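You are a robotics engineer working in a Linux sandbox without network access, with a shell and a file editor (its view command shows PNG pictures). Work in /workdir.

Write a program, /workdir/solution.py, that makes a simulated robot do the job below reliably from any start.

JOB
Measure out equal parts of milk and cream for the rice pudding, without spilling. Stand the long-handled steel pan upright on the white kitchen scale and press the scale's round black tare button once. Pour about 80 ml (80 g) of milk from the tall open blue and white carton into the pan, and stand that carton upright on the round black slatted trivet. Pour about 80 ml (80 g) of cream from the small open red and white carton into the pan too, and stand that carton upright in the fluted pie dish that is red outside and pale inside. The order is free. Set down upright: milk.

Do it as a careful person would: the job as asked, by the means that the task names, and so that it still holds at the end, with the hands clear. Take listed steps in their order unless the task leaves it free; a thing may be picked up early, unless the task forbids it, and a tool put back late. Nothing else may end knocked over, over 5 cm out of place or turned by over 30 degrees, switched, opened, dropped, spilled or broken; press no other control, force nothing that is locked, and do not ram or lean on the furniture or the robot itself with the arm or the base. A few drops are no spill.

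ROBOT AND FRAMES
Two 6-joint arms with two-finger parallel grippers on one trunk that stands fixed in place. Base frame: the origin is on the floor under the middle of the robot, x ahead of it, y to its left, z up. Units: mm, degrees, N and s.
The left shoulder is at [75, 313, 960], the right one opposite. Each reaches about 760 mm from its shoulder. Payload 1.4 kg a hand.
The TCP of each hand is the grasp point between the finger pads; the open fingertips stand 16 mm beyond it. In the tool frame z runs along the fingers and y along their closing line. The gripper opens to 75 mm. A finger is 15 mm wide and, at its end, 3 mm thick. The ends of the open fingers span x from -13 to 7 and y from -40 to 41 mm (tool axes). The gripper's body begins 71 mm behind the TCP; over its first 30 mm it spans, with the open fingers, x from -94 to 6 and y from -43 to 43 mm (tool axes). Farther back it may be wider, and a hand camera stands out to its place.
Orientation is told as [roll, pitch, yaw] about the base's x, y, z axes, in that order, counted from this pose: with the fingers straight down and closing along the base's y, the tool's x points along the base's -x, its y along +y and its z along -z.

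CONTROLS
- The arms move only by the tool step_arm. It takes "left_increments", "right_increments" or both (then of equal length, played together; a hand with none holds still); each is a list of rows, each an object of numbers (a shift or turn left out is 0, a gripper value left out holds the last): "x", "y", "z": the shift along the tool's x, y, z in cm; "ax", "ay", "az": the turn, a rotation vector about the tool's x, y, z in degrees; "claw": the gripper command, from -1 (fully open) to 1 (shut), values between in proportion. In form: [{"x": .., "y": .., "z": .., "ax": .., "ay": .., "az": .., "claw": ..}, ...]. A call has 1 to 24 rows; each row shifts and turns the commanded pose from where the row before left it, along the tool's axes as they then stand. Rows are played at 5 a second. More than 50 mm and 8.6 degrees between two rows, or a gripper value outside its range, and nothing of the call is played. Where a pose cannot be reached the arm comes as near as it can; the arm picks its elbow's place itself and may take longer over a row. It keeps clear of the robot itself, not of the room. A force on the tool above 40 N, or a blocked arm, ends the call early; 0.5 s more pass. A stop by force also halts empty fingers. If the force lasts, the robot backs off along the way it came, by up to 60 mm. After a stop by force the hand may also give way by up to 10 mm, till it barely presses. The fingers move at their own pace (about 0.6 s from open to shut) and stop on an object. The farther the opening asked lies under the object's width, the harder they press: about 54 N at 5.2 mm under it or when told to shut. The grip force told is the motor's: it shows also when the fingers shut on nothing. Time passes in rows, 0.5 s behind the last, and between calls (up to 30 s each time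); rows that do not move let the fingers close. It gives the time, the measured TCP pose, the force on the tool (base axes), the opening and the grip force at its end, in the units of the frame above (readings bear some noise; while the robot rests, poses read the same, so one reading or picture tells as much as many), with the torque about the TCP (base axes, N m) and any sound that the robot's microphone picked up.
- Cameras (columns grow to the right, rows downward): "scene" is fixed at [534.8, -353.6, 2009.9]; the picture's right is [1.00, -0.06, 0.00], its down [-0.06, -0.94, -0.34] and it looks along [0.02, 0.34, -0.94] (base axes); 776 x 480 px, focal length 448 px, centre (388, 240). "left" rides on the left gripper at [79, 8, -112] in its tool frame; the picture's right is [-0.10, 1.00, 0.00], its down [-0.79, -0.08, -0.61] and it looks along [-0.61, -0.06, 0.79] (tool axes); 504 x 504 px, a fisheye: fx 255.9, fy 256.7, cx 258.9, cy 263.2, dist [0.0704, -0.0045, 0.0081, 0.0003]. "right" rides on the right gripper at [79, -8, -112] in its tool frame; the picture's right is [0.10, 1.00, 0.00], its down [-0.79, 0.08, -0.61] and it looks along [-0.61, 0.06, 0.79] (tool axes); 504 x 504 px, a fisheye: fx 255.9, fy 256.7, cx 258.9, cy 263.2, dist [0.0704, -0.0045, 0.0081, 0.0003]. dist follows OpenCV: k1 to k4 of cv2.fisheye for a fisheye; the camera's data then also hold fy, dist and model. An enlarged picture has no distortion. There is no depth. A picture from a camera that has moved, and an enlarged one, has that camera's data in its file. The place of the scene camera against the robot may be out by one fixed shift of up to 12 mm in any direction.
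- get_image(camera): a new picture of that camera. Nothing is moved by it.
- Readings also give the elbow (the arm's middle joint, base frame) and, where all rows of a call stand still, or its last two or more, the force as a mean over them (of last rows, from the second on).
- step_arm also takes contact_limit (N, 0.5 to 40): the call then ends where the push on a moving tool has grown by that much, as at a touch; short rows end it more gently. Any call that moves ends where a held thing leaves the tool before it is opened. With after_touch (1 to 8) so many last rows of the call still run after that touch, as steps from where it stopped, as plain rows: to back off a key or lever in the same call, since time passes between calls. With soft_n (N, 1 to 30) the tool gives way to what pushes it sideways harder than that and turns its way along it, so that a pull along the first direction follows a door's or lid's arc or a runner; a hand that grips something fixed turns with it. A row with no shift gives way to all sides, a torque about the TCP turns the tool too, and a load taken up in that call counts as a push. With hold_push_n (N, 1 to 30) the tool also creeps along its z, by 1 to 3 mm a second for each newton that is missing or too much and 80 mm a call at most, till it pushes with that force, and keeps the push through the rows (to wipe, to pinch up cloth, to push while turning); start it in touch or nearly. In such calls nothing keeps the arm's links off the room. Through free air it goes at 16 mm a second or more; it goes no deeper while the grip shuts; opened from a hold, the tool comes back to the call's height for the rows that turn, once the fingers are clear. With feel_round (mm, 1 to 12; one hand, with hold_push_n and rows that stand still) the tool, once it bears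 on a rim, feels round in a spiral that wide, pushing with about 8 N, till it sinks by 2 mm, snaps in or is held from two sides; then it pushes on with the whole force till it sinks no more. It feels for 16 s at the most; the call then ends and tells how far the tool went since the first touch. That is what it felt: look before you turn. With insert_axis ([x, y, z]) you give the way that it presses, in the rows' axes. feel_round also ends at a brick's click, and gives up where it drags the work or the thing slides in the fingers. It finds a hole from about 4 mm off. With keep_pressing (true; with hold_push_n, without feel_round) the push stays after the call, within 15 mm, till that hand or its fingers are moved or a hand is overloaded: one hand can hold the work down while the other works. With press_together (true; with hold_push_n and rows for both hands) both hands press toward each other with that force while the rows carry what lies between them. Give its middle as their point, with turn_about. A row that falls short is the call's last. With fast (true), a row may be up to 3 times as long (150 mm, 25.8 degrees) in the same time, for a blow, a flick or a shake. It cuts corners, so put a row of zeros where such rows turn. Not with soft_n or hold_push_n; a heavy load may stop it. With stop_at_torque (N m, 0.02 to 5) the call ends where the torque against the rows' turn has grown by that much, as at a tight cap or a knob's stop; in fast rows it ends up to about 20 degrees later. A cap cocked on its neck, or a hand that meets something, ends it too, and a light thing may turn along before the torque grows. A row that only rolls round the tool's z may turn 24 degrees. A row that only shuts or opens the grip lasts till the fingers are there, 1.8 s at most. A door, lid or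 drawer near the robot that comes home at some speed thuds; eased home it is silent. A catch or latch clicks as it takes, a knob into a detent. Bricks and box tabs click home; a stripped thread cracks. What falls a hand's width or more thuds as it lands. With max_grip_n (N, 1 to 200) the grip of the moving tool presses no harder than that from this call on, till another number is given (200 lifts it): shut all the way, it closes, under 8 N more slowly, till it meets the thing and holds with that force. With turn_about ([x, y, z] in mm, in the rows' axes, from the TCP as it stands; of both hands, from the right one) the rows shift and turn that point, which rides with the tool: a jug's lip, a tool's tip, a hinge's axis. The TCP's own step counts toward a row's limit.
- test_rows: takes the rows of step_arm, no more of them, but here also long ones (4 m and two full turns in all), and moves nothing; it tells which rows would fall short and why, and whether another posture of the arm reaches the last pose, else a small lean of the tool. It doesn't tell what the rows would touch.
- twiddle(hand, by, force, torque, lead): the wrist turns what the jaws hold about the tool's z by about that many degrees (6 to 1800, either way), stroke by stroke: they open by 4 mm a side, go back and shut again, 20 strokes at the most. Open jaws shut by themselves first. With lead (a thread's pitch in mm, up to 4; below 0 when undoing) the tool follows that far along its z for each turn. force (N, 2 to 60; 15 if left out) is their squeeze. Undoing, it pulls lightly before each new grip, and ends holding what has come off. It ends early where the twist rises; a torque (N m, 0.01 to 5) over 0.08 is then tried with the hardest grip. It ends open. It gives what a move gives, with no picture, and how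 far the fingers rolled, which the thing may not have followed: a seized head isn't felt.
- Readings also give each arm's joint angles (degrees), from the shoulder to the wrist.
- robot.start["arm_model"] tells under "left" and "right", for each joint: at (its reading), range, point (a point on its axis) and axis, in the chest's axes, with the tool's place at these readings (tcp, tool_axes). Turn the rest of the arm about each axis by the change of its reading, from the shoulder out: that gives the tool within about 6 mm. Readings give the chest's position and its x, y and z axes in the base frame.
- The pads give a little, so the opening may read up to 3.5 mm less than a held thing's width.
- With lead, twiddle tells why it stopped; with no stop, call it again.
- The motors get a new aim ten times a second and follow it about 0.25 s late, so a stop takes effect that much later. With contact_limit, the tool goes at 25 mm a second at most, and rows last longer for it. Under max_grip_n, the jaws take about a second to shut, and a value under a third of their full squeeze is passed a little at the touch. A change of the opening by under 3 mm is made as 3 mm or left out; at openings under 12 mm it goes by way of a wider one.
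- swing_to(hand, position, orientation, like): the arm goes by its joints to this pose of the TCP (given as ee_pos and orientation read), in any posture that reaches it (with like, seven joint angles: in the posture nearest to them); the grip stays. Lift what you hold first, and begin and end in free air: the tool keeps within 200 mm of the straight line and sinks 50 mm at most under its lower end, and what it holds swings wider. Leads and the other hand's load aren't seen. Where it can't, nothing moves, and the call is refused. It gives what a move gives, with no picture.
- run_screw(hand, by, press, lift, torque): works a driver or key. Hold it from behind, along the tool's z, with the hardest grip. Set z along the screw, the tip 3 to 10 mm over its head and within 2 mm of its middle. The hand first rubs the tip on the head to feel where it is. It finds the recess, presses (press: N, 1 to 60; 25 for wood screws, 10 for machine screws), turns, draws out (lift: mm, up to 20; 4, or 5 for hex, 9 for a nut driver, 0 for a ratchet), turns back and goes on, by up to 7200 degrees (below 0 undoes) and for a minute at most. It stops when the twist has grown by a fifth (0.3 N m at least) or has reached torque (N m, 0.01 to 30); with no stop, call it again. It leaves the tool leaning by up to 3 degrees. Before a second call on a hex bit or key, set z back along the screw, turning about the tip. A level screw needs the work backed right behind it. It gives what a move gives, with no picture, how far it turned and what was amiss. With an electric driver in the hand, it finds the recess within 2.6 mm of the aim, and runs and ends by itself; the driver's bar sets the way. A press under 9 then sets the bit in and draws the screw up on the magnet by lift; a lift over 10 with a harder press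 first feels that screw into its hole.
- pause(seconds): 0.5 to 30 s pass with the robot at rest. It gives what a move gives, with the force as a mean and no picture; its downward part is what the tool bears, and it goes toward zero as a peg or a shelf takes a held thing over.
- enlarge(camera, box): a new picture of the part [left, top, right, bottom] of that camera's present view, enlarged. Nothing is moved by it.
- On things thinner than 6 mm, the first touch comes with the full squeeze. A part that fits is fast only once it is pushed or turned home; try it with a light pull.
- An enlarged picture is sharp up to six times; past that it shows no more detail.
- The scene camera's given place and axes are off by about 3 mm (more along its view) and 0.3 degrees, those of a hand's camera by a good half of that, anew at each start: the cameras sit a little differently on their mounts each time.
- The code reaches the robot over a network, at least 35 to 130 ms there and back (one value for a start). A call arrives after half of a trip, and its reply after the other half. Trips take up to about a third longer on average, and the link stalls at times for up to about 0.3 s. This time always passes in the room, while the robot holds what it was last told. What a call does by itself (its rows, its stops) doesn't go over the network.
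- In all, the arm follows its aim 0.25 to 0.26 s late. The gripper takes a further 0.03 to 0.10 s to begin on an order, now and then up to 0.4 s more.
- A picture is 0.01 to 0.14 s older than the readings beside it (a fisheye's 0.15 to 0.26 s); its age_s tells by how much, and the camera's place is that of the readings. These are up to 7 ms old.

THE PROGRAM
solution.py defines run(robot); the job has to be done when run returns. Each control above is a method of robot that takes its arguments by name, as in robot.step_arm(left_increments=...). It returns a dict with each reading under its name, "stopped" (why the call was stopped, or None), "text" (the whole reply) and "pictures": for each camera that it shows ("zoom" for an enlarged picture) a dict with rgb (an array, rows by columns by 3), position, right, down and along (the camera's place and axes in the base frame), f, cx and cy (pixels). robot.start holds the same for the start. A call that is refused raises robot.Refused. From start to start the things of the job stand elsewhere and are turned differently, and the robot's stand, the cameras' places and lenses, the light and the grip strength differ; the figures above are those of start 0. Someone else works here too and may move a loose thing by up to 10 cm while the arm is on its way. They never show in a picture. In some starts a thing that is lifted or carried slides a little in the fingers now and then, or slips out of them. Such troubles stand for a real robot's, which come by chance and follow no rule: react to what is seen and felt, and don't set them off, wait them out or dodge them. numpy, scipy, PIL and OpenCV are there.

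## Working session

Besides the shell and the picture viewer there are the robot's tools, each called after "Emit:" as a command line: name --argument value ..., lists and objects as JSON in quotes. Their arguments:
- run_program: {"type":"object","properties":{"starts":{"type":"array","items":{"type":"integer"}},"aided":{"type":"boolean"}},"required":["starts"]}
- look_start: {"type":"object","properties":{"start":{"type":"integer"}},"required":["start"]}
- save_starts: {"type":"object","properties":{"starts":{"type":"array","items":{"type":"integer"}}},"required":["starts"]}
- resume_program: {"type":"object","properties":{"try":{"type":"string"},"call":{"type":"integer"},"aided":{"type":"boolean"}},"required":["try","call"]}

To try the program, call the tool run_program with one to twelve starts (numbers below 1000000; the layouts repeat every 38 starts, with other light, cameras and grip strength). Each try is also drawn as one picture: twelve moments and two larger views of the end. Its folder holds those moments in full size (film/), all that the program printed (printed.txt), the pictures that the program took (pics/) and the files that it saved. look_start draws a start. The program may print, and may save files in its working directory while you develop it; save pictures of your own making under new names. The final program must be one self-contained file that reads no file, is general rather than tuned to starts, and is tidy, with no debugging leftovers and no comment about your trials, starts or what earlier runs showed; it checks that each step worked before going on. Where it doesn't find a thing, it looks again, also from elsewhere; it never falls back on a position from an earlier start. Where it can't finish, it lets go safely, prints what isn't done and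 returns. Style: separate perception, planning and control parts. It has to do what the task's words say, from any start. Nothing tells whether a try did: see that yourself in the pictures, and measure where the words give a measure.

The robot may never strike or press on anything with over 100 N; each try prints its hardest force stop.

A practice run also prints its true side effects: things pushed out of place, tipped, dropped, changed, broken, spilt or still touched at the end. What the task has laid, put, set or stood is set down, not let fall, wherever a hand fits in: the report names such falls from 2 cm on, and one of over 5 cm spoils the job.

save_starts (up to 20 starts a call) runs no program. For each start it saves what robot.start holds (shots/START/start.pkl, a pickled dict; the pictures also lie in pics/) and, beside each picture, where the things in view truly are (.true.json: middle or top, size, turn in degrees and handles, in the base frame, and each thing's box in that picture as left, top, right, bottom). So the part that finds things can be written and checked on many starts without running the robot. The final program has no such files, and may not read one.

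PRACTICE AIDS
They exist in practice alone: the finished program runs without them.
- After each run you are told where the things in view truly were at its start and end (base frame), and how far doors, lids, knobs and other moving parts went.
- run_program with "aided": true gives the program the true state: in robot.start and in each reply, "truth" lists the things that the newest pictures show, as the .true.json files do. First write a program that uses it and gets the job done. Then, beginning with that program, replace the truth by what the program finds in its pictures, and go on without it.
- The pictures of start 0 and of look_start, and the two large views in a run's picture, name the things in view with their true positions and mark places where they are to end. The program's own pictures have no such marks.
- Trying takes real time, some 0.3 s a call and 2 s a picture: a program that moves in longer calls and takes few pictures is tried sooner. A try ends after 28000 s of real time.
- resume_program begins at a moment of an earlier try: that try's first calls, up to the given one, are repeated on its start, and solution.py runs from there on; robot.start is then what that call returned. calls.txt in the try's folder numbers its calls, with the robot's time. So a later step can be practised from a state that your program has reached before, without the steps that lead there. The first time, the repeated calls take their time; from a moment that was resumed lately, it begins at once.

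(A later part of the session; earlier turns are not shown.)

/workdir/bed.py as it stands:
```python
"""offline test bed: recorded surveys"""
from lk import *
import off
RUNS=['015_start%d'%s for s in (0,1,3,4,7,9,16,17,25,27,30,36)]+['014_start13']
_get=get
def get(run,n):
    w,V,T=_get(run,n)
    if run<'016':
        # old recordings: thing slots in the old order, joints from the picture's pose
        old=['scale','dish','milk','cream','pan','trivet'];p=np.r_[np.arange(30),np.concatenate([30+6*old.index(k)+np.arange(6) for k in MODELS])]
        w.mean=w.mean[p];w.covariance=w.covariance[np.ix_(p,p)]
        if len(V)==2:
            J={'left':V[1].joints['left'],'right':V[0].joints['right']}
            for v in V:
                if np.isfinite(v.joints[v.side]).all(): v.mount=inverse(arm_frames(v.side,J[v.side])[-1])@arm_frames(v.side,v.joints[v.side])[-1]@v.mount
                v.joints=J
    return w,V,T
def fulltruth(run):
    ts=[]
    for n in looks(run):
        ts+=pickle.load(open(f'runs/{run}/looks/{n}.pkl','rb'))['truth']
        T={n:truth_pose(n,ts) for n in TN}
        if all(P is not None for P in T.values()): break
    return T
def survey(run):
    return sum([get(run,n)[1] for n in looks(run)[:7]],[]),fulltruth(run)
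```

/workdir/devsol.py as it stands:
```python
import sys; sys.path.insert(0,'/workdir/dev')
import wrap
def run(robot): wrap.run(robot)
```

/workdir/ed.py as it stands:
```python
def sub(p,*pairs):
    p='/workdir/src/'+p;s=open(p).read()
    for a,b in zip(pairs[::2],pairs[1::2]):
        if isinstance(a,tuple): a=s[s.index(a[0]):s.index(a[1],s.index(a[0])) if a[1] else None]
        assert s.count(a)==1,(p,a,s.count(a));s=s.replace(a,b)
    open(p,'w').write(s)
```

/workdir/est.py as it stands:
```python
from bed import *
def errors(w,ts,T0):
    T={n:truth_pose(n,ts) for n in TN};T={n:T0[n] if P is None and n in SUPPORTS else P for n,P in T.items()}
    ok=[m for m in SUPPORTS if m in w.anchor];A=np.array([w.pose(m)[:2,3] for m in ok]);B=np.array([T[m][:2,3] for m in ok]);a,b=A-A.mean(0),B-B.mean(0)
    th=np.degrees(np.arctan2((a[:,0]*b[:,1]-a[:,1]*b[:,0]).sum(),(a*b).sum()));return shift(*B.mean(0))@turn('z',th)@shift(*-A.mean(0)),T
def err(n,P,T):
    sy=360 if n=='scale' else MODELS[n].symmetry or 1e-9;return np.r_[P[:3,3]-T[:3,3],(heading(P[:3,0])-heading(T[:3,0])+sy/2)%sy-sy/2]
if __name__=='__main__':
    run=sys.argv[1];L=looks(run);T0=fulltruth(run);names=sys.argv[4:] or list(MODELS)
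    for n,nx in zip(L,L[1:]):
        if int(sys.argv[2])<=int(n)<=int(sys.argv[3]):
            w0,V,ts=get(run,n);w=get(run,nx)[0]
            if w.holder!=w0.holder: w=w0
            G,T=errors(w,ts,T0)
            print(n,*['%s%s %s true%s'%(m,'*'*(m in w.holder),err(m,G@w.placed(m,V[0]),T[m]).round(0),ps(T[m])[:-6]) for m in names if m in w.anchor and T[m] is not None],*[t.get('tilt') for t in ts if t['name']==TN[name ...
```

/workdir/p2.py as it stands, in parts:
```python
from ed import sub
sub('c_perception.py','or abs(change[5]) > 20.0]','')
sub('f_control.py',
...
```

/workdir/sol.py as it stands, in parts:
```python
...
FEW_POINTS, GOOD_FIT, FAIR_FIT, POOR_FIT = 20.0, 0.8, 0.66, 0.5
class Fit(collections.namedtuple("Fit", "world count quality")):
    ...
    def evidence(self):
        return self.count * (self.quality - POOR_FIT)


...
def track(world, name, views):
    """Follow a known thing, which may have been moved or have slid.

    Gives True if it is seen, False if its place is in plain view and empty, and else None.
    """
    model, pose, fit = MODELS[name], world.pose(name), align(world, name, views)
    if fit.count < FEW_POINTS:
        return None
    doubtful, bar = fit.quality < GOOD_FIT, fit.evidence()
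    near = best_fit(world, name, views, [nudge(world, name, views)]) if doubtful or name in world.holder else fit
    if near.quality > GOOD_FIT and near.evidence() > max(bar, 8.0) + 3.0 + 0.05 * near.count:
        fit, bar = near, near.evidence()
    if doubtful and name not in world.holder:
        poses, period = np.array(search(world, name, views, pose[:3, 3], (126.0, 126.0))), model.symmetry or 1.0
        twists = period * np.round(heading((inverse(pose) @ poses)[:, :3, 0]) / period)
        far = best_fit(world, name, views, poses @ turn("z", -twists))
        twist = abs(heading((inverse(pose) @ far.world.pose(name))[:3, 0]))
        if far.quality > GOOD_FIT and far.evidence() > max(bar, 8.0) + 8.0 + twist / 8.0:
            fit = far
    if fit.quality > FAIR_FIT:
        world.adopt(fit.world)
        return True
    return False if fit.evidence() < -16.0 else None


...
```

```bash
cd /workdir && (timeout 570 python chain.py 019_start{0,7,30,40,43,44,46,48,50,53,16,52} > o0.txt 2>&1; cat o0.txt | cut -c1-260); grep -n '!!!' runs/015_start1/log.txt | head -3; grep '!!!' runs/019_start*/log.txt | grep -v start52 | cut -c1-150
```

```text
ALARM 019_start0 127 [('pan', '155:73/156:75/149:93/79:41')]
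ALARM 019_start0 141 [('pan', '109:73/108:81/109:94')]
ALARM 019_start0 355 [('milk', '126:71/129:91/119:108')]
ALARM 019_start30 416 [('milk', '54:25/50:83/50:93')]
ALARM 019_start30 427 [('milk', '93:76/92:101/93:100')]
ALARM 019_start30 476 [('trivet', '31:62/30:110/28:115/30:62/30:116')]
ALARM 019_start30 487 [('trivet', '72:57/84:55/88:82/85:44')]
ALARM 019_start52 183 [('milk', '153:56/152:68/165:107/138:54')]
cream err50 [2.6 0.2 0.8] err90 [5.5 0.9 2.1] max [25.9  1.2 13.2] q2/10/50 [ 57.1  79.6 104.5] unseen 17 of 442
cream* err50 [3.5 0.8 0.5] err90 [8.2 2.8 1.4] max [18.1  4.1  2.2]
dish err50 [1.6 0.7 0. ] err90 [2.9 1.3 0. ] max [35.5  1.8  0. ] q2/10/50 [ 72.5  83.1 100.5] unseen 6 of 658
milk err50 [4.3 0.2 1. ] err90 [7.7 0.9 2. ] max [15.6  1.4 21.7] q2/10/50 [ 79.   95.4 108.7] unseen 0 of 522
milk* err50 [4.4 2.6 0.9] err90 [32.3  5.2  2.3] max [44.3  6.   3.1]
pan err50 [3.1 1.1 1.4] err90 [4.7 1.6 3.7] max [34.2  2.4 41. ] q2/10/50 [61.9 80.7 99.8] unseen 20 of 733
pan* err50 [2.  2.  1.6] err90 [4.3 6.  3.8] max [5.5 8.  7.9]
scale err50 [2.8 0.4 0.6] err90 [4.3 0.6 1.1] max [33.9  1.   3.3] q2/10/50 [83.3 91.4 99.3] unseen 0 of 714
trivet err50 [1.9 0.2 0. ] err90 [5.1 0.6 0. ] max [22.5  1.2  0. ] q2/10/50 [61.8 74.1 99.3] unseen 9 of 325
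runs/019_start0/log.txt: 81 117.9 !!! Setback a move was stopped: stopped in row 2 (left hand): the arm was blocked; the commanded pose is now the mea
runs/019_start0/log.txt: 82 119.9 !!! Setback a move was stopped: stopped in row 4 (left hand): the arm was blocked; the commanded pose is now the mea
runs/019_start0/log.txt: 83 121.7 !!! Setback a move was stopped: stopped in row 3 (left hand): the arm was blocked; the commanded pose is now the mea
runs/019_start0/log.txt: 84 123.5 !!! Setback a move was stopped: stopped in row 3 (left hand): the arm was blocked; the commanded pose is now the mea
runs/019_start0/log.txt: 85 125.3 !!! Setback a move was stopped: stopped in row 3 (left hand): the arm was blocked; the commanded pose is now the mea
runs/019_start0/log.txt: 86 127.2 !!! Setback a move was stopped: stopped in row 3 (left hand): the arm was blocked; the commanded pose is now the mea
runs/019_start0/log.txt: 87 129.0 !!! Setback a move was stopped: stopped in row 3 (left hand): the arm was blocked; the commanded pose is now the mea
runs/019_start0/log.txt:112 151.9 !!! Lost pan
runs/019_start0/log.txt:197 255.5 !!! Setback a move was stopped: stopped in row 4 (left hand): the arm was blocked; the commanded pose is now the mea
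runs/019_start0/log.txt:217 278.0 !!! Setback a move was stopped: stopped in row 2 (left hand): the arm was blocked; the commanded pose is now the mea
runs/019_start0/log.txt:218 279.7 !!! Setback a move was stopped: stopped in row 3 (left hand): the arm was blocked; the commanded pose is now the mea
runs/019_start0/log.txt:359 383.2 !!! Lost milk
runs/019_start16/log.txt:320 351.6 !!! Lost trivet
runs/019_start16/log.txt:374 438.0 !!! Setback the milk does not come to rest on the counter
runs/019_start16/log.txt:389 456.6 !!! Setback the milk does not come to rest on the counter
runs/019_start16/log.txt:404 474.9 !!! Setback the milk does not come to rest on the counter
runs/019_start30/log.txt:391 416.0 !!! Setback the scale's display cannot be read
runs/019_start30/log.txt:412 443.3 !!! Setback a pose is out of the right arm's reach
runs/019_start30/log.txt:412 443.3 !!! Setback a pose is out of the right arm's reach
runs/019_start30/log.txt:480 526.0 !!! Lost trivet
runs/019_start30/log.txt:681 748.4 !!! Setback a move was stopped: stopped in row 15 (right hand): the arm was blocked; the commanded pose is now the 
runs/019_start30/log.txt:717 791.6 !!! Lost trivet
runs/019_start44/log.txt: 98 137.3 !!! Lost pan
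runs/019_start46/log.txt:474 469.0 !!! Lost cream
runs/019_start50/log.txt:303 319.2 !!! Lost trivet
runs/019_start7/log.txt:107 143.4 !!! Lost pan
```

```bash
cd /workdir && cat est.py | head -50; python est.py 019_start30 330 490 milk trivet 2>&1 | cut -c1-220 | head -40
```

```text
from bed import *
def errors(w,ts,T0):
    T={n:truth_pose(n,ts) for n in TN};T={n:T0[n] if P is None and n in SUPPORTS else P for n,P in T.items()}
    ok=[m for m in SUPPORTS if m in w.anchor];A=np.array([w.pose(m)[:2,3] for m in ok]);B=np.array([T[m][:2,3] for m in ok]);a,b=A-A.mean(0),B-B.mean(0)
    th=np.degrees(np.arctan2((a[:,0]*b[:,1]-a[:,1]*b[:,0]).sum(),(a*b).sum()));return shift(*B.mean(0))@turn('z',th)@shift(*-A.mean(0)),T
def err(n,P,T):
    sy=360 if n=='scale' else MODELS[n].symmetry or 1e-9;return np.r_[P[:3,3]-T[:3,3],(heading(P[:3,0])-heading(T[:3,0])+sy/2)%sy-sy/2]
if __name__=='__main__':
    run=sys.argv[1];L=looks(run);T0=fulltruth(run);names=sys.argv[4:] or list(MODELS)
    for n,nx in zip(L,L[1:]):
        if int(sys.argv[2])<=int(n)<=int(sys.argv[3]):
            w0,V,ts=get(run,n);w=get(run,nx)[0]
            if w.holder!=w0.holder: w=w0
            G,T=errors(w,ts,T0)
            print(n,*['%s%s %s true%s'%(m,'*'*(m in w.holder),err(m,G@w.placed(m,V[0]),T[m]).round(0),ps(T[m])[:-6]) for m in names if m in w.anchor and T[m] is not None],*[t.get('tilt') for t in ts if t['name']==TN[names[0]]][:1])
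331 milk [-6.  0. -0.  1.] true[723 333 918|125 trivet [1. 3. 0. 0.] true[715 330 900|-90 0
335 milk [-6.  1. -0.  1.] true[723 333 918|125 trivet [ 1.  2.  0. -0.] true[715 330 900|-90 0
341 milk [-7.  2. -0.  1.] true[723 333 918|125 trivet [2. 1. 0. 0.] true[715 330 900|-90 0
347 milk [-7.  2. -0.  1.] true[723 333 918|125 trivet [2. 1. 0. 0.] true[715 330 900|-90 0
353 milk [-7.  2. -0.  1.] true[723 333 918|125 trivet [2. 1. 0. 0.] true[715 330 900|-90 0
361 milk [-7.  2. -0.  1.] true[723 333 918|125 trivet [1. 1. 0. 0.] true[715 330 900|-90 0
365 milk [-7.  1. -0.  1.] true[723 333 918|125 trivet [ 2.  1.  0. -0.] true[715 330 900|-90 0
370 milk [-9. -9. -0.  9.] true[723 333 918|125 trivet [2. 1. 0. 0.] true[715 330 900|-90 0
377 milk [-10. -10.  -0.   9.] true[723 333 918|125 trivet [ 1. -0.  0.  0.] true[715 330 900|-90 0
398 milk [-10.  -8.  -0.   7.] true[723 333 918|125 trivet [2. 1. 0. 0.] true[715 330 900|-90 0
403 milk [-10.  -9.  -0.   6.] true[723 333 918|125 trivet [1. 1. 0. 0.] true[715 330 900|-90 0
410 milk [-10.  -9.  -0.   6.] true[723 333 918|125 trivet [ 1.  1.  0. -0.] true[715 330 900|-90 0
416 milk [-10.   0.   0.   6.] true[723 333 918|125 trivet [ 1.  2.  0. -0.] true[715 330 900|-90 0
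423 milk [-9.  2.  0.  5.] true[723 333 918|125 trivet [ 2.  3.  0. -0.] true[715 330 900|-90 0
427 milk [-8.  2.  0.  3.] true[723 333 918|125 trivet [2. 2. 0. 0.] true[715 330 900|-90 0
433 milk [-8.  2.  0.  3.] true[723 333 918|125 trivet [2. 2. 0. 0.] true[715 330 900|-90 0
442 milk [-7.  1.  0.  1.] true[723 333 918|125 trivet [ 2.  2.  0. -0.] true[715 330 900|-90 0
446 milk [-7.  2.  0.  1.] true[723 333 918|125 trivet [ 2.  2.  0. -0.] true[715 330 900|-90 0
452 milk [-7.  3.  0.  1.] true[723 333 918|125 trivet [ 2.  1. -0. -0.] true[715 330 900|-90 0
458 milk [-7.  3.  0.  1.] true[723 333 918|125 trivet [ 2.  1. -0. -0.] true[715 330 900|-90 0
464 milk [-8.  3.  0.  1.] true[723 333 918|125 trivet [ 2.  1. -0. -0.] true[715 330 900|-90 0
472 milk [-7.  2.  0.  1.] true[723 333 918|125 trivet [ 2.  1. -0.  0.] true[715 330 900|-90 0
476 milk [-7.  2.  0.  1.] true[723 333 918|125 trivet [ 2.  1. -0.  0.] true[715 330 900|-90 0
480 milk [-10.  -7.   0.   1.] true[723 333 918|125 trivet [ 2. 18. -0.  0.] true[715 330 900|-90 0
483 milk [-11.  -8.   0.   1.] true[723 333 918|125 trivet [ 2. 20. -0. -0.] true[715 330 900|-90 0
487 milk [-11.  -8.   0.   1.] true[723 333 918|125 trivet [ 2. 20. -0. -0.] true[715 330 900|-90 0
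```

```bash
cd /workdir && python - <<'E'
from ed import sub
sub('c_perception.py',"if far.quality > GOOD_FIT and far.evidence() > max(bar, 8.0) + 8.0 + twist / 8.0:","if far.quality > GOOD_FIT and far.count > 2.0 * FEW_POINTS and far.evidence() > max(bar, 8.0) + 8.0 + twist / 8.0:")
E
./build.sh; cp devsol.py solution.py; rm -rf src_023; cp -r src src_023; awk 'length>124' sol.py | wc -l
```

```text
2
```

Emit:
run_program --starts '[18,19,20,21,22,23,24,26,28,67,31,32]' --aided true

```text
start 18: the program ran to its end; ended at 263 s after 203 calls; force stops 0; side effects: milk carton tipped; milk carton is still touched; picture: runs/023_start18/film.png
truly, at the start (base frame, mm): milk pan middle [483.0, 325.0, 949.0], turned 90.0 degrees; kitchen scale pan top [588.0, -20.0, 918.0], turned -90.0 degrees; kitchen scale tare button middle [484.0, -75.0, 919.0], slid to -0.0 (shut 0.0, open 2.0); milk carton middle [631.0, 135.0, 1016.0], turned 17.0 degrees; trivet middle [615.0, 330.0, 909.0], turned -90.0 degrees; heavy cream carton middle [491.0, -357.0, 966.0], turned 129.0 degrees; pie dish middle [716.0, -274.0, 922.0], turned -169.0 degrees; lid middle [450.0, 750.0, 905.0], turned -90.0 degrees; dish cupboard drawer middle [596.0, -276.0, 779.0], slid to -0.0 (shut 0.0, open 465.0); kitchen scale middle [570.0, -20.0, 909.0], turned -90.0 degrees; cinnamon sugar jar middle [694.0, 470.0, 981.0], turned -90.0 degrees; left pantry cupboard door middle [401.0, 648.0, 510.0], turned to 0.0 degrees (shut 0.0, open 108.0); slow cooker dial middle [703.0, 350.0, 943.0], turned to 0.0 degrees (shut 0.0, open 180.0); mixing bowl middle [711.0, 726.0, 974.0], turned -90.0 degrees; mesh strainer middle [670.0, 759.0, 1018.0], turned -38.0 degrees
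truly, at the end (base frame, mm): milk pan middle [665.0, -21.0, 967.0], turned 2.0 degrees; kitchen scale pan top [588.0, -20.0, 918.0], turned -90.0 degrees; kitchen scale tare button middle [484.0, -75.0, 919.0], slid to -0.0 (shut 0.0, open 2.0); milk carton middle [559.0, 150.0, 1063.0], turned -61.0 degrees; trivet middle [615.0, 330.0, 909.0], turned -90.0 degrees; heavy cream carton middle [491.0, -357.0, 966.0], turned 129.0 degrees; pie dish middle [716.0, -274.0, 922.0], turned -169.0 degrees; kitchen scale middle [570.0, -20.0, 909.0], turned -90.0 degrees; slow cooker dial middle [703.0, 350.0, 943.0], turned to 0.0 degrees (shut 0.0, open 180.0); wooden spoon middle [802.0, 410.0, 1042.0], turned -5.0 degrees; cinnamon sugar jar middle [694.0, 470.0, 981.0], turned -90.0 degrees; stoneware crock middle [850.0, 350.0, 1008.0], turned -90.0 degrees; slow cooker middle [849.0, 350.0, 983.0], turned -90.0 degrees
truly, parts that move: kitchen scale tare button slides from 0 (shut) to 2 (open) mm: -0 at the start, -0 to 2 on the way, -0 at the end; dish cupboard drawer slides from 0 (shut) to 465 (open) mm: -0 at the start, -0 to -0 on the way, -0 at the end; left pantry cupboard door turns from 0 (shut) to 108 (open) degrees: 0 at the start, 0 to 0 on the way, 0 at the end; slow cooker dial turns from 0 (shut) to 180 (open) degrees: 0 at the start, 0 to 0 on the way, 0 at the end
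Stopped: there is no way to go on with the milk.
Not done: the milk is not on the trivet; the cream is not on the dish; 0 g of milk are measured out, not 80 g; 0 g of cream are measured out, not 80 g.

start 19: the program ran to its end; ended at 567 s after 519 calls; force stops 0; side effects: none; picture: runs/023_start19/film.png
truly, at the start (base frame, mm): milk pan middle [483.0, 325.0, 949.0], turned 90.0 degrees; kitchen scale pan top [588.0, -20.0, 918.0], turned -90.0 degrees; kitchen scale tare button middle [484.0, -75.0, 919.0], slid to -0.0 (shut 0.0, open 2.0); milk carton middle [627.0, 157.0, 1016.0], turned -24.0 degrees; trivet middle [615.0, 330.0, 909.0], turned -90.0 degrees; heavy cream carton middle [521.0, -299.0, 966.0], turned -33.0 degrees; pie dish middle [737.0, -254.0, 922.0], turned -92.0 degrees; lid middle [450.0, 750.0, 905.0], turned -90.0 degrees; dish cupboard drawer middle [596.0, -276.0, 779.0], slid to -0.0 (shut 0.0, open 465.0); salt shaker middle [666.0, 606.0, 935.0], turned -90.0 degrees; kitchen scale middle [570.0, -20.0, 909.0], turned -90.0 degrees; cinnamon sugar jar middle [694.0, 470.0, 981.0], turned -90.0 degrees; left pantry cupboard door middle [401.0, 648.0, 510.0], turned to 0.0 degrees (shut 0.0, open 108.0); slow cooker dial middle [703.0, 350.0, 943.0], turned to 0.0 degrees (shut 0.0, open 180.0); mixing bowl middle [711.0, 726.0, 974.0], turned -90.0 degrees; mesh strainer middle [670.0, 759.0, 1018.0], turned -38.0 degrees
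truly, at the end (base frame, mm): milk pan middle [666.0, -26.0, 967.0], turned 1.0 degrees; kitchen scale tare button middle [484.0, -75.0, 919.0], slid to -0.0 (shut 0.0, open 2.0); milk carton middle [620.0, 347.0, 1034.0], turned -32.0 degrees; trivet middle [615.0, 330.0, 909.0], turned -90.0 degrees; heavy cream carton middle [705.0, -241.0, 973.0], turned -111.0 degrees; pie dish middle [737.0, -254.0, 922.0], turned -92.0 degrees
truly, parts that move: kitchen scale tare button slides from 0 (shut) to 2 (open) mm: -0 at the start, -0 to 2 on the way, -0 at the end; dish cupboard drawer slides from 0 (shut) to 465 (open) mm: -0 at the start, -0 to -0 on the way, -0 at the end; left pantry cupboard door turns from 0 (shut) to 108 (open) degrees: 0 at the start, 0 to 0 on the way, 0 at the end; slow cooker dial turns from 0 (shut) to 180 (open) degrees: 0 at the start, 0 to 0 on the way, 0 at the end
Done: 81 g of milk and 82 g of cream are in the pan.

start 20: the program ran to its end; ended at 679 s after 588 calls; force stops 0; side effects: none; picture: runs/023_start20/film.png
truly, at the start (base frame, mm): milk pan middle [483.0, 225.0, 949.0], turned 90.0 degrees; kitchen scale pan top [588.0, -120.0, 918.0], turned -90.0 degrees; kitchen scale tare button middle [484.0, -175.0, 919.0], slid to -0.0 (shut 0.0, open 2.0); milk carton middle [628.0, 38.0, 1016.0], turned -13.0 degrees; trivet middle [615.0, 230.0, 909.0], turned -90.0 degrees; heavy cream carton middle [496.0, -290.0, 966.0], turned 24.0 degrees; pie dish middle [688.0, -351.0, 922.0], turned -180.0 degrees; lid middle [450.0, 550.0, 905.0], turned -90.0 degrees; dish cupboard drawer middle [596.0, -376.0, 779.0], slid to -0.0 (shut 0.0, open 465.0); kitchen scale middle [570.0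, -120.0, 909.0], turned -90.0 degrees; lid middle [450.0, 650.0, 905.0], turned -90.0 degrees; cinnamon sugar jar middle [694.0, 370.0, 981.0], turned -90.0 degrees; slow cooker dial middle [703.0, 250.0, 943.0], turned to 0.0 degrees (shut 0.0, open 180.0); salt shaker middle [666.0, 506.0, 935.0], turned -90.0 degrees; right pantry cupboard door middle [401.0, 98.0, 510.0], turned to 0.0 degrees (shut 0.0, open 108.0)
truly, at the end (base frame, mm): milk pan middle [662.0, -103.0, 967.0], turned 15.0 degrees; kitchen scale tare button middle [484.0, -175.0, 919.0], slid to -0.0 (shut 0.0, open 2.0); milk carton middle [615.0, 246.0, 1034.0], turned -6.0 degrees; trivet middle [615.0, 230.0, 909.0], turned -90.0 degrees; heavy cream carton middle [665.0, -356.0, 973.0], turned 20.0 degrees; pie dish middle [688.0, -351.0, 922.0], turned -180.0 degrees; lid middle [450.0, 550.0, 905.0], turned -90.0 degrees; kitchen scale middle [570.0, -120.0, 909.0], turned -90.0 degrees
truly, parts that move: kitchen scale tare button slides from 0 (shut) to 2 (open) mm: -0 at the start, -0 to 2 on the way, -0 at the end; dish cupboard drawer slides from 0 (shut) to 465 (open) mm: -0 at the start, -0 to -0 on the way, -0 at the end; slow cooker dial turns from 0 (shut) to 180 (open) degrees: 0 at the start, 0 to 0 on the way, 0 at the end; right pantry cupboard door turns from 0 (shut) to 108 (open) degrees: 0 at the start, 0 to 0 on the way, 0 at the end
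Done: 85 g of milk and 80 g of cream are in the pan.

start 21: the program ran to its end; ended at 533 s after 492 calls; force stops 0; side effects: none; picture: runs/023_start21/film.png
truly, at the start (base frame, mm): milk pan middle [483.0, 325.0, 949.0], turned 90.0 degrees; kitchen scale pan top [588.0, -20.0, 918.0], turned -90.0 degrees; kitchen scale tare button middle [484.0, -75.0, 919.0], slid to -0.0 (shut 0.0, open 2.0); milk carton middle [627.0, 175.0, 1016.0], turned -70.0 degrees; trivet middle [615.0, 330.0, 909.0], turned -90.0 degrees; heavy cream carton middle [515.0, -384.0, 966.0], turned 101.0 degrees; pie dish middle [699.0, -319.0, 922.0], turned 176.0 degrees; lid middle [450.0, 750.0, 905.0], turned -90.0 degrees; dish cupboard drawer middle [596.0, -276.0, 779.0], slid to -0.0 (shut 0.0, open 465.0); salt shaker middle [666.0, 606.0, 935.0], turned -90.0 degrees; kitchen scale middle [570.0, -20.0, 909.0], turned -90.0 degrees; cinnamon sugar jar middle [694.0, 470.0, 981.0], turned -90.0 degrees; left pantry cupboard door middle [401.0, 648.0, 510.0], turned to 0.0 degrees (shut 0.0, open 108.0); slow cooker dial middle [703.0, 350.0, 943.0], turned to 0.0 degrees (shut 0.0, open 180.0); mixing bowl middle [711.0, 726.0, 974.0], turned -90.0 degrees; mesh strainer middle [670.0, 759.0, 1018.0], turned -38.0 degrees
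truly, at the end (base frame, mm): milk pan middle [665.0, -21.0, 967.0], turned 1.0 degrees; kitchen scale pan top [588.0, -20.0, 918.0], turned -90.0 degrees; kitchen scale tare button middle [484.0, -75.0, 919.0], slid to -0.0 (shut 0.0, open 2.0); milk carton middle [621.0, 344.0, 1034.0], turned -98.0 degrees; trivet middle [615.0, 330.0, 909.0], turned -90.0 degrees; heavy cream carton middle [669.0, -330.0, 973.0], turned 114.0 degrees; pie dish middle [699.0, -319.0, 922.0], turned 176.0 degrees
truly, parts that move: kitchen scale tare button slides from 0 (shut) to 2 (open) mm: -0 at the start, -0 to 2 on the way, -0 at the end; dish cupboard drawer slides from 0 (shut) to 465 (open) mm: -0 at the start, -0 to -0 on the way, -0 at the end; left pantry cupboard door turns from 0 (shut) to 108 (open) degrees: 0 at the start, 0 to 0 on the way, 0 at the end; slow cooker dial turns from 0 (shut) to 180 (open) degrees: 0 at the start, 0 to 0 on the way, 0 at the end
Done: 83 g of milk and 81 g of cream are in the pan.

start 22: the program ran to its end; ended at 572 s after 532 calls; force stops 0; side effects: none; picture: runs/023_start22/film.png
truly, at the start (base frame, mm): milk pan middle [483.0, 325.0, 949.0], turned 90.0 degrees; kitchen scale pan top [588.0, -20.0, 918.0], turned -90.0 degrees; kitchen scale tare button middle [484.0, -75.0, 919.0], slid to -0.0 (shut 0.0, open 2.0); milk carton middle [632.0, 161.0, 1016.0], turned -113.0 degrees; trivet middle [615.0, 330.0, 909.0], turned -90.0 degrees; heavy cream carton middle [526.0, -378.0, 966.0], turned -147.0 degrees; pie dish middle [709.0, -259.0, 922.0], turned 178.0 degrees; lid middle [450.0, 750.0, 905.0], turned -90.0 degrees; dish cupboard drawer middle [596.0, -276.0, 779.0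], slid to -0.0 (shut 0.0, open 465.0); kitchen scale middle [570.0, -20.0, 909.0], turned -90.0 degrees; cinnamon sugar jar middle [694.0, 470.0, 981.0], turned -90.0 degrees; left pantry cupboard door middle [401.0, 648.0, 510.0], turned to 0.0 degrees (shut 0.0, open 108.0); slow cooker dial middle [703.0, 350.0, 943.0], turned to 0.0 degrees (shut 0.0, open 180.0); mixing bowl middle [711.0, 726.0, 974.0], turned -90.0 degrees; mesh strainer middle [670.0, 759.0, 1018.0], turned -38.0 degrees
truly, at the end (base frame, mm): milk pan middle [661.0, -23.0, 967.0], turned 0.0 degrees; kitchen scale tare button middle [484.0, -75.0, 919.0], slid to -0.0 (shut 0.0, open 2.0); milk carton middle [618.0, 332.0, 1034.0], turned -57.0 degrees; trivet middle [615.0, 330.0, 909.0], turned -90.0 degrees; heavy cream carton middle [689.0, -249.0, 973.0], turned -110.0 degrees; pie dish middle [709.0, -259.0, 922.0], turned 178.0 degrees
truly, parts that move: kitchen scale tare button slides from 0 (shut) to 2 (open) mm: -0 at the start, -0 to 2 on the way, -0 at the end; dish cupboard drawer slides from 0 (shut) to 465 (open) mm: -0 at the start, -0 to -0 on the way, -0 at the end; left pantry cupboard door turns from 0 (shut) to 108 (open) degrees: 0 at the start, 0 to 0 on the way, 0 at the end; slow cooker dial turns from 0 (shut) to 180 (open) degrees: 0 at the start, 0 to 0 on the way, 0 at the end
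Done: 83 g of milk and 80 g of cream are in the pan.

start 23: the program ran to its end; ended at 267 s after 194 calls; force stops 0; side effects: milk carton tipped; milk carton is still touched; picture: runs/023_start23/film.png
truly, at the start (base frame, mm): milk pan middle [483.0, 325.0, 949.0], turned 90.0 degrees; kitchen scale pan top [588.0, -20.0, 918.0], turned -90.0 degrees; kitchen scale tare button middle [484.0, -75.0, 919.0], slid to -0.0 (shut 0.0, open 2.0); milk carton middle [623.0, 117.0, 1016.0], turned 10.0 degrees; trivet middle [615.0, 330.0, 909.0], turned -90.0 degrees; heavy cream carton middle [514.0, -328.0, 966.0], turned -75.0 degrees; pie dish middle [710.0, -310.0, 922.0], turned -90.0 degrees; lid middle [450.0, 750.0, 905.0], turned -90.0 degrees; dish cupboard drawer middle [596.0, -276.0, 779.0], slid to -0.0 (shut 0.0, open 465.0); salt shaker middle [666.0, 606.0, 935.0], turned -90.0 degrees; kitchen scale middle [570.0, -20.0, 909.0], turned -90.0 degrees; cinnamon sugar jar middle [694.0, 470.0, 981.0], turned -90.0 degrees; left pantry cupboard door middle [401.0, 648.0, 510.0], turned to 0.0 degrees (shut 0.0, open 108.0); slow cooker dial middle [703.0, 350.0, 943.0], turned to 0.0 degrees (shut 0.0, open 180.0); mixing bowl middle [711.0, 726.0, 974.0], turned -90.0 degrees; mesh strainer middle [670.0, 759.0, 1018.0], turned -38.0 degrees
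truly, at the end (base frame, mm): milk pan middle [665.0, -24.0, 967.0], turned 0.0 degrees; kitchen scale pan top [588.0, -20.0, 918.0], turned -90.0 degrees; kitchen scale tare button middle [484.0, -75.0, 919.0], slid to -0.0 (shut 0.0, open 2.0); milk carton middle [575.0, 144.0, 1053.0], turned -57.0 degrees; trivet middle [615.0, 330.0, 909.0], turned -90.0 degrees; heavy cream carton middle [514.0, -328.0, 966.0], turned -75.0 degrees; pie dish middle [710.0, -310.0, 922.0], turned -90.0 degrees; kitchen scale middle [570.0, -20.0, 909.0], turned -90.0 degrees; slow cooker dial middle [703.0, 350.0, 943.0], turned to 0.0 degrees (shut 0.0, open 180.0); wooden spoon middle [802.0, 410.0, 1042.0], turned -5.0 degrees; stoneware crock middle [850.0, 350.0, 1008.0], turned -90.0 degrees; cinnamon sugar jar middle [694.0, 470.0, 981.0], turned -90.0 degrees; slow cooker middle [849.0, 350.0, 983.0], turned -90.0 degrees
truly, parts that move: kitchen scale tare button slides from 0 (shut) to 2 (open) mm: -0 at the start, -0 to 2 on the way, -0 at the end; dish cupboard drawer slides from 0 (shut) to 465 (open) mm: -0 at the start, -0 to -0 on the way, -0 at the end; left pantry cupboard door turns from 0 (shut) to 108 (open) degrees: 0 at the start, 0 to 0 on the way, 0 at the end; slow cooker dial turns from 0 (shut) to 180 (open) degrees: 0 at the start, 0 to 0 on the way, 0 at the end
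Stopped: there is no way to go on with the milk.
Not done: the milk is not on the trivet; the cream is not on the dish; 0 g of milk are measured out, not 80 g; 0 g of cream are measured out, not 80 g.

start 24: the program ran to its end; ended at 491 s after 477 calls; force stops 0; side effects: none; picture: runs/023_start24/film.png
truly, at the start (base frame, mm): milk pan middle [483.0, 325.0, 949.0], turned 90.0 degrees; kitchen scale pan top [588.0, -20.0, 918.0], turned -90.0 degrees; kitchen scale tare button middle [484.0, -75.0, 919.0], slid to -0.0 (shut 0.0, open 2.0); milk carton middle [654.0, 140.0, 1016.0], turned 100.0 degrees; trivet middle [615.0, 330.0, 909.0], turned -90.0 degrees; heavy cream carton middle [464.0, -298.0, 966.0], turned 130.0 degrees; pie dish middle [732.0, -324.0, 922.0], turned -1.0 degrees; lid middle [450.0, 650.0, 905.0], turned -90.0 degrees; lid middle [450.0, 750.0, 905.0], turned -90.0 degrees; dish cupboard drawer middle [596.0, -276.0, 779.0], slid to -0.0 (shut 0.0, open 465.0); kitchen scale middle [570.0, -20.0, 909.0], turned -90.0 degrees; cinnamon sugar jar middle [694.0, 470.0, 981.0], turned -90.0 degrees; left pantry cupboard door middle [401.0, 648.0, 510.0], turned to 0.0 degrees (shut 0.0, open 108.0); slow cooker dial middle [703.0, 350.0, 943.0], turned to 0.0 degrees (shut 0.0, open 180.0); mixing bowl middle [711.0, 726.0, 974.0], turned -90.0 degrees; mesh strainer middle [670.0, 759.0, 1018.0], turned -38.0 degrees
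truly, at the end (base frame, mm): milk pan middle [663.0, -26.0, 967.0], turned 0.0 degrees; kitchen scale tare button middle [484.0, -75.0, 919.0], slid to -0.0 (shut 0.0, open 2.0); milk carton middle [617.0, 341.0, 1034.0], turned 96.0 degrees; trivet middle [615.0, 330.0, 909.0], turned -90.0 degrees; heavy cream carton middle [695.0, -322.0, 973.0], turned 88.0 degrees; pie dish middle [732.0, -324.0, 922.0], turned -1.0 degrees; kitchen scale middle [570.0, -20.0, 909.0], turned -90.0 degrees
truly, parts that move: kitchen scale tare button slides from 0 (shut) to 2 (open) mm: -0 at the start, -0 to 2 on the way, -0 at the end; dish cupboard drawer slides from 0 (shut) to 465 (open) mm: -0 at the start, -0 to -0 on the way, -0 at the end; left pantry cupboard door turns from 0 (shut) to 108 (open) degrees: 0 at the start, 0 to 0 on the way, 0 at the end; slow cooker dial turns from 0 (shut) to 180 (open) degrees: 0 at the start, 0 to 0 on the way, 0 at the end
Done: 83 g of milk and 80 g of cream are in the pan.

start 26: the program ran to its end; ended at 577 s after 543 calls; force stops 0; side effects: none; picture: runs/023_start26/film.png
truly, at the start (base frame, mm): milk pan middle [485.0, 375.0, 949.0], turned 90.0 degrees; kitchen scale pan top [588.0, 30.0, 918.0], turned -90.0 degrees; kitchen scale tare button middle [484.0, -25.0, 919.0], slid to -0.0 (shut 0.0, open 2.0); milk carton middle [644.0, 196.0, 1016.0], turned -20.0 degrees; trivet middle [615.0, 380.0, 909.0], turned -90.0 degrees; heavy cream carton middle [384.0, -138.0, 966.0], turned 78.0 degrees; pie dish middle [740.0, -243.0, 922.0], turned 93.0 degrees; lid middle [450.0, 700.0, 905.0], turned -90.0 degrees; lid middle [450.0, 800.0, 905.0], turned -90.0 degrees;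 dish cupboard drawer middle [596.0, -226.0, 779.0], slid to -0.0 (shut 0.0, open 465.0); salt shaker middle [666.0, 656.0, 935.0], turned -90.0 degrees; left pantry cupboard door middle [401.0, 698.0, 510.0], turned to 0.0 degrees (shut 0.0, open 108.0); cinnamon sugar jar middle [694.0, 520.0, 981.0], turned -90.0 degrees; kitchen scale middle [570.0, 30.0, 909.0], turned -90.0 degrees
truly, at the end (base frame, mm): milk pan middle [668.0, 28.0, 967.0], turned 0.0 degrees; kitchen scale pan top [588.0, 30.0, 918.0], turned -90.0 degrees; kitchen scale tare button middle [484.0, -25.0, 919.0], slid to -0.0 (shut 0.0, open 2.0); milk carton middle [614.0, 388.0, 1034.0], turned 3.0 degrees; trivet middle [616.0, 380.0, 909.0], turned -90.0 degrees; heavy cream carton middle [708.0, -237.0, 973.0], turned 82.0 degrees; pie dish middle [740.0, -243.0, 922.0], turned 93.0 degrees; kitchen scale middle [570.0, 30.0, 909.0], turned -90.0 degrees
truly, parts that move: kitchen scale tare button slides from 0 (shut) to 2 (open) mm: -0 at the start, -0 to 2 on the way, -0 at the end; dish cupboard drawer slides from 0 (shut) to 465 (open) mm: -0 at the start, -0 to -0 on the way, -0 at the end; left pantry cupboard door turns from 0 (shut) to 108 (open) degrees: 0 at the start, 0 to 0 on the way, 0 at the end; slow cooker dial turns from 0 (shut) to 180 (open) degrees: 0 at the start, 0 to 0 on the way, 0 at the end
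Done: 82 g of milk and 81 g of cream are in the pan.

start 28: the program ran to its end; ended at 500 s after 484 calls; force stops 0; side effects: none; picture: runs/023_start28/film.png
truly, at the start (base frame, mm): milk pan middle [483.0, 325.0, 949.0], turned 90.0 degrees; kitchen scale pan top [588.0, -20.0, 918.0], turned -90.0 degrees; kitchen scale tare button middle [484.0, -75.0, 919.0], slid to -0.0 (shut 0.0, open 2.0); milk carton middle [616.0, 178.0, 1016.0], turned -89.0 degrees; trivet middle [615.0, 330.0, 909.0], turned -90.0 degrees; heavy cream carton middle [496.0, -362.0, 966.0], turned -111.0 degrees; pie dish middle [702.0, -292.0, 922.0], turned 0.0 degrees; dish cupboard drawer middle [596.0, -276.0, 779.0], slid to -0.0 (shut 0.0, open 465.0); lid middle [450.0, 650.0, 905.0], turned -90.0 degrees; kitchen scale middle [570.0, -20.0, 909.0], turned -90.0 degrees; right pantry cupboard door middle [401.0, 198.0, 510.0], turned to 0.0 degrees (shut 0.0, open 108.0); slow cooker dial middle [703.0, 350.0, 943.0], turned to 0.0 degrees (shut 0.0, open 180.0); cinnamon sugar jar middle [694.0, 470.0, 981.0], turned -90.0 degrees
truly, at the end (base frame, mm): milk pan middle [663.0, -26.0, 967.0], turned 0.0 degrees; kitchen scale tare button middle [484.0, -75.0, 919.0], slid to -0.0 (shut 0.0, open 2.0); milk carton middle [621.0, 347.0, 1034.0], turned -110.0 degrees; trivet middle [615.0, 330.0, 909.0], turned -90.0 degrees; heavy cream carton middle [671.0, -286.0, 973.0], turned -102.0 degrees; pie dish middle [702.0, -292.0, 922.0], turned 0.0 degrees
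truly, parts that move: kitchen scale tare button slides from 0 (shut) to 2 (open) mm: -0 at the start, -0 to 2 on the way, -0 at the end; dish cupboard drawer slides from 0 (shut) to 465 (open) mm: -0 at the start, -0 to -0 on the way, -0 at the end; right pantry cupboard door turns from 0 (shut) to 108 (open) degrees: 0 at the start, 0 to 0 on the way, 0 at the end; slow cooker dial turns from 0 (shut) to 180 (open) degrees: 0 at the start, 0 to 0 on the way, 0 at the end
Done: 82 g of milk and 80 g of cream are in the pan.

start 67: the program ran to its end; ended at 570 s after 538 calls; force stops 0; side effects: none; picture: runs/023_start67/film.png
truly, at the start (base frame, mm): milk pan middle [424.0, 227.0, 949.0], turned 85.0 degrees; kitchen scale pan top [588.0, -70.0, 918.0], turned -90.0 degrees; kitchen scale tare button middle [484.0, -125.0, 919.0], slid to -0.0 (shut 0.0, open 2.0); milk carton middle [603.0, 117.0, 1016.0], turned 175.0 degrees; trivet middle [615.0, 280.0, 909.0], turned -90.0 degrees; heavy cream carton middle [407.0, -275.0, 966.0], turned 145.0 degrees; pie dish middle [655.0, -340.0, 922.0], turned 178.0 degrees; dish cupboard drawer middle [596.0, -326.0, 779.0], slid to -0.0 (shut 0.0, open 465.0); lid middle [450.0, 600.0, 905.0], turned -90.0 degrees; cinnamon sugar jar middle [694.0, 420.0, 981.0], turned -90.0 degrees; kitchen scale middle [570.0, -70.0, 909.0], turned -90.0 degrees; right pantry cupboard door middle [401.0, 148.0, 510.0], turned to 0.0 degrees (shut 0.0, open 108.0); lid middle [450.0, 700.0, 905.0], turned -90.0 degrees; salt shaker middle [666.0, 556.0, 935.0], turned -90.0 degrees
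truly, at the end (base frame, mm): milk pan middle [665.0, -72.0, 967.0], turned -1.0 degrees; kitchen scale tare button middle [484.0, -125.0, 919.0], slid to -0.0 (shut 0.0, open 2.0); milk carton middle [621.0, 289.0, 1034.0], turned 154.0 degrees; trivet middle [615.0, 280.0, 909.0], turned -90.0 degrees; heavy cream carton middle [628.0, -351.0, 973.0], turned -160.0 degrees; pie dish middle [655.0, -340.0, 922.0], turned 178.0 degrees; kitchen scale middle [570.0, -70.0, 909.0], turned -90.0 degrees
truly, parts that move: kitchen scale tare button slides from 0 (shut) to 2 (open) mm: -0 at the start, -0 to 2 on the way, -0 at the end; dish cupboard drawer slides from 0 (shut) to 465 (open) mm: -0 at the start, -0 to -0 on the way, -0 at the end; right pantry cupboard door turns from 0 (shut) to 108 (open) degrees: 0 at the start, 0 to 0 on the way, 0 at the end; slow cooker dial turns from 0 (shut) to 180 (open) degrees: 0 at the start, 0 to 0 on the way, 0 at the end
Done: 83 g of milk and 80 g of cream are in the pan.

start 31: the program ran to its end; ended at 517 s after 483 calls; force stops 0; side effects: none; picture: runs/023_start31/film.png
truly, at the start (base frame, mm): milk pan middle [433.0, 275.0, 949.0], turned 90.0 degrees; kitchen scale pan top [538.0, -70.0, 918.0], turned -90.0 degrees; kitchen scale tare button middle [434.0, -125.0, 919.0], slid to -0.0 (shut 0.0, open 2.0); milk carton middle [521.0, 68.0, 1016.0], turned -89.0 degrees; trivet middle [565.0, 280.0, 909.0], turned -90.0 degrees; heavy cream carton middle [443.0, -246.0, 966.0], turned 30.0 degrees; pie dish middle [659.0, -322.0, 922.0], turned -3.0 degrees; lid middle [400.0, 600.0, 905.0], turned -90.0 degrees; slow cooker dial middle [653.0, 300.0, 943.0], turned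 to 0.0 degrees (shut 0.0, open 180.0); cinnamon sugar jar middle [644.0, 420.0, 981.0], turned -90.0 degrees; salt shaker middle [616.0, 556.0, 935.0], turned -90.0 degrees; dish cupboard drawer middle [546.0, -326.0, 779.0], slid to -0.0 (shut 0.0, open 465.0); lid middle [400.0, 700.0, 905.0], turned -90.0 degrees; kitchen scale middle [520.0, -70.0, 909.0], turned -90.0 degrees; wooden spoon middle [752.0, 360.0, 1042.0], turned -5.0 degrees
truly, at the end (base frame, mm): milk pan middle [610.0, -55.0, 967.0], turned 13.0 degrees; kitchen scale pan top [538.0, -70.0, 918.0], turned -90.0 degrees; kitchen scale tare button middle [434.0, -125.0, 919.0], slid to -0.0 (shut 0.0, open 2.0); milk carton middle [570.0, 286.0, 1034.0], turned -82.0 degrees; trivet middle [565.0, 280.0, 909.0], turned -90.0 degrees; heavy cream carton middle [629.0, -305.0, 973.0], turned -27.0 degrees; pie dish middle [659.0, -322.0, 922.0], turned -3.0 degrees; kitchen scale middle [520.0, -70.0, 909.0], turned -90.0 degrees; slow cooker dial middle [653.0, 300.0, 943.0], turned to 0.0 degrees (shut 0.0, open 180.0); cinnamon sugar jar middle [644.0, 420.0, 981.0], turned -90.0 degrees
truly, parts that move: kitchen scale tare button slides from 0 (shut) to 2 (open) mm: -0 at the start, -0 to 2 on the way, -0 at the end; slow cooker dial turns from 0 (shut) to 180 (open) degrees: 0 at the start, 0 to 0 on the way, 0 at the end; dish cupboard drawer slides from 0 (shut) to 465 (open) mm: -0 at the start, -0 to -0 on the way, -0 at the end
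Done: 82 g of milk and 80 g of cream are in the pan.

start 32: the program ran to its end; ended at 323 s after 298 calls; force stops 0; side effects: milk carton is still touched; picture: runs/023_start32/film.png
truly, at the start (base frame, mm): milk pan middle [483.0, 325.0, 949.0], turned 90.0 degrees; kitchen scale pan top [588.0, -20.0, 918.0], turned -90.0 degrees; kitchen scale tare button middle [484.0, -75.0, 919.0], slid to -0.0 (shut 0.0, open 2.0); milk carton middle [627.0, 179.0, 1016.0], turned -22.0 degrees; trivet middle [615.0, 330.0, 909.0], turned -90.0 degrees; heavy cream carton middle [502.0, -276.0, 966.0], turned 54.0 degrees; pie dish middle [717.0, -291.0, 922.0], turned -89.0 degrees; lid middle [450.0, 750.0, 905.0], turned -90.0 degrees; dish cupboard drawer middle [596.0, -276.0, 779.0], slid to -0.0 (shut 0.0, open 465.0); salt shaker middle [666.0, 606.0, 935.0], turned -90.0 degrees; kitchen scale middle [570.0, -20.0, 909.0], turned -90.0 degrees; cinnamon sugar jar middle [694.0, 470.0, 981.0], turned -90.0 degrees; left pantry cupboard door middle [401.0, 648.0, 510.0], turned to 0.0 degrees (shut 0.0, open 108.0); slow cooker dial middle [703.0, 350.0, 943.0], turned to 0.0 degrees (shut 0.0, open 180.0); mixing bowl middle [711.0, 726.0, 974.0], turned -90.0 degrees; mesh strainer middle [670.0, 759.0, 1018.0], turned -38.0 degrees
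truly, at the end (base frame, mm): milk pan middle [663.0, -35.0, 967.0], turned -7.0 degrees; kitchen scale pan top [588.0, -20.0, 918.0], turned -90.0 degrees; kitchen scale tare button middle [484.0, -75.0, 919.0], slid to -0.0 (shut 0.0, open 2.0); milk carton middle [542.0, 111.0, 1067.0], turned 2.0 degrees; trivet middle [615.0, 330.0, 909.0], turned -90.0 degrees; heavy cream carton middle [502.0, -276.0, 966.0], turned 54.0 degrees; pie dish middle [717.0, -291.0, 922.0], turned -89.0 degrees; kitchen scale middle [570.0, -20.0, 909.0], turned -90.0 degrees; slow cooker dial middle [703.0, 350.0, 943.0], turned to 0.0 degrees (shut 0.0, open 180.0); stoneware crock middle [850.0, 350.0, 1008.0], turned -90.0 degrees; wooden spoon middle [802.0, 410.0, 1042.0], turned -5.0 degrees; cinnamon sugar jar middle [694.0, 470.0, 981.0], turned -90.0 degrees; slow cooker middle [849.0, 350.0, 983.0], turned -90.0 degrees
truly, parts that move: kitchen scale tare button slides from 0 (shut) to 2 (open) mm: -0 at the start, -0 to 2 on the way, -0 at the end; dish cupboard drawer slides from 0 (shut) to 465 (open) mm: -0 at the start, -0 to -0 on the way, -0 at the end; left pantry cupboard door turns from 0 (shut) to 108 (open) degrees: 0 at the start, 0 to 0 on the way, 0 at the end; slow cooker dial turns from 0 (shut) to 180 (open) degrees: 0 at the start, 0 to 0 on the way, 0 at the end
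Stopped: there is no way to go on with the milk.
Not done: the milk is not on the trivet; the cream is not on the dish; 0 g of cream are measured out, not 80 g.
```

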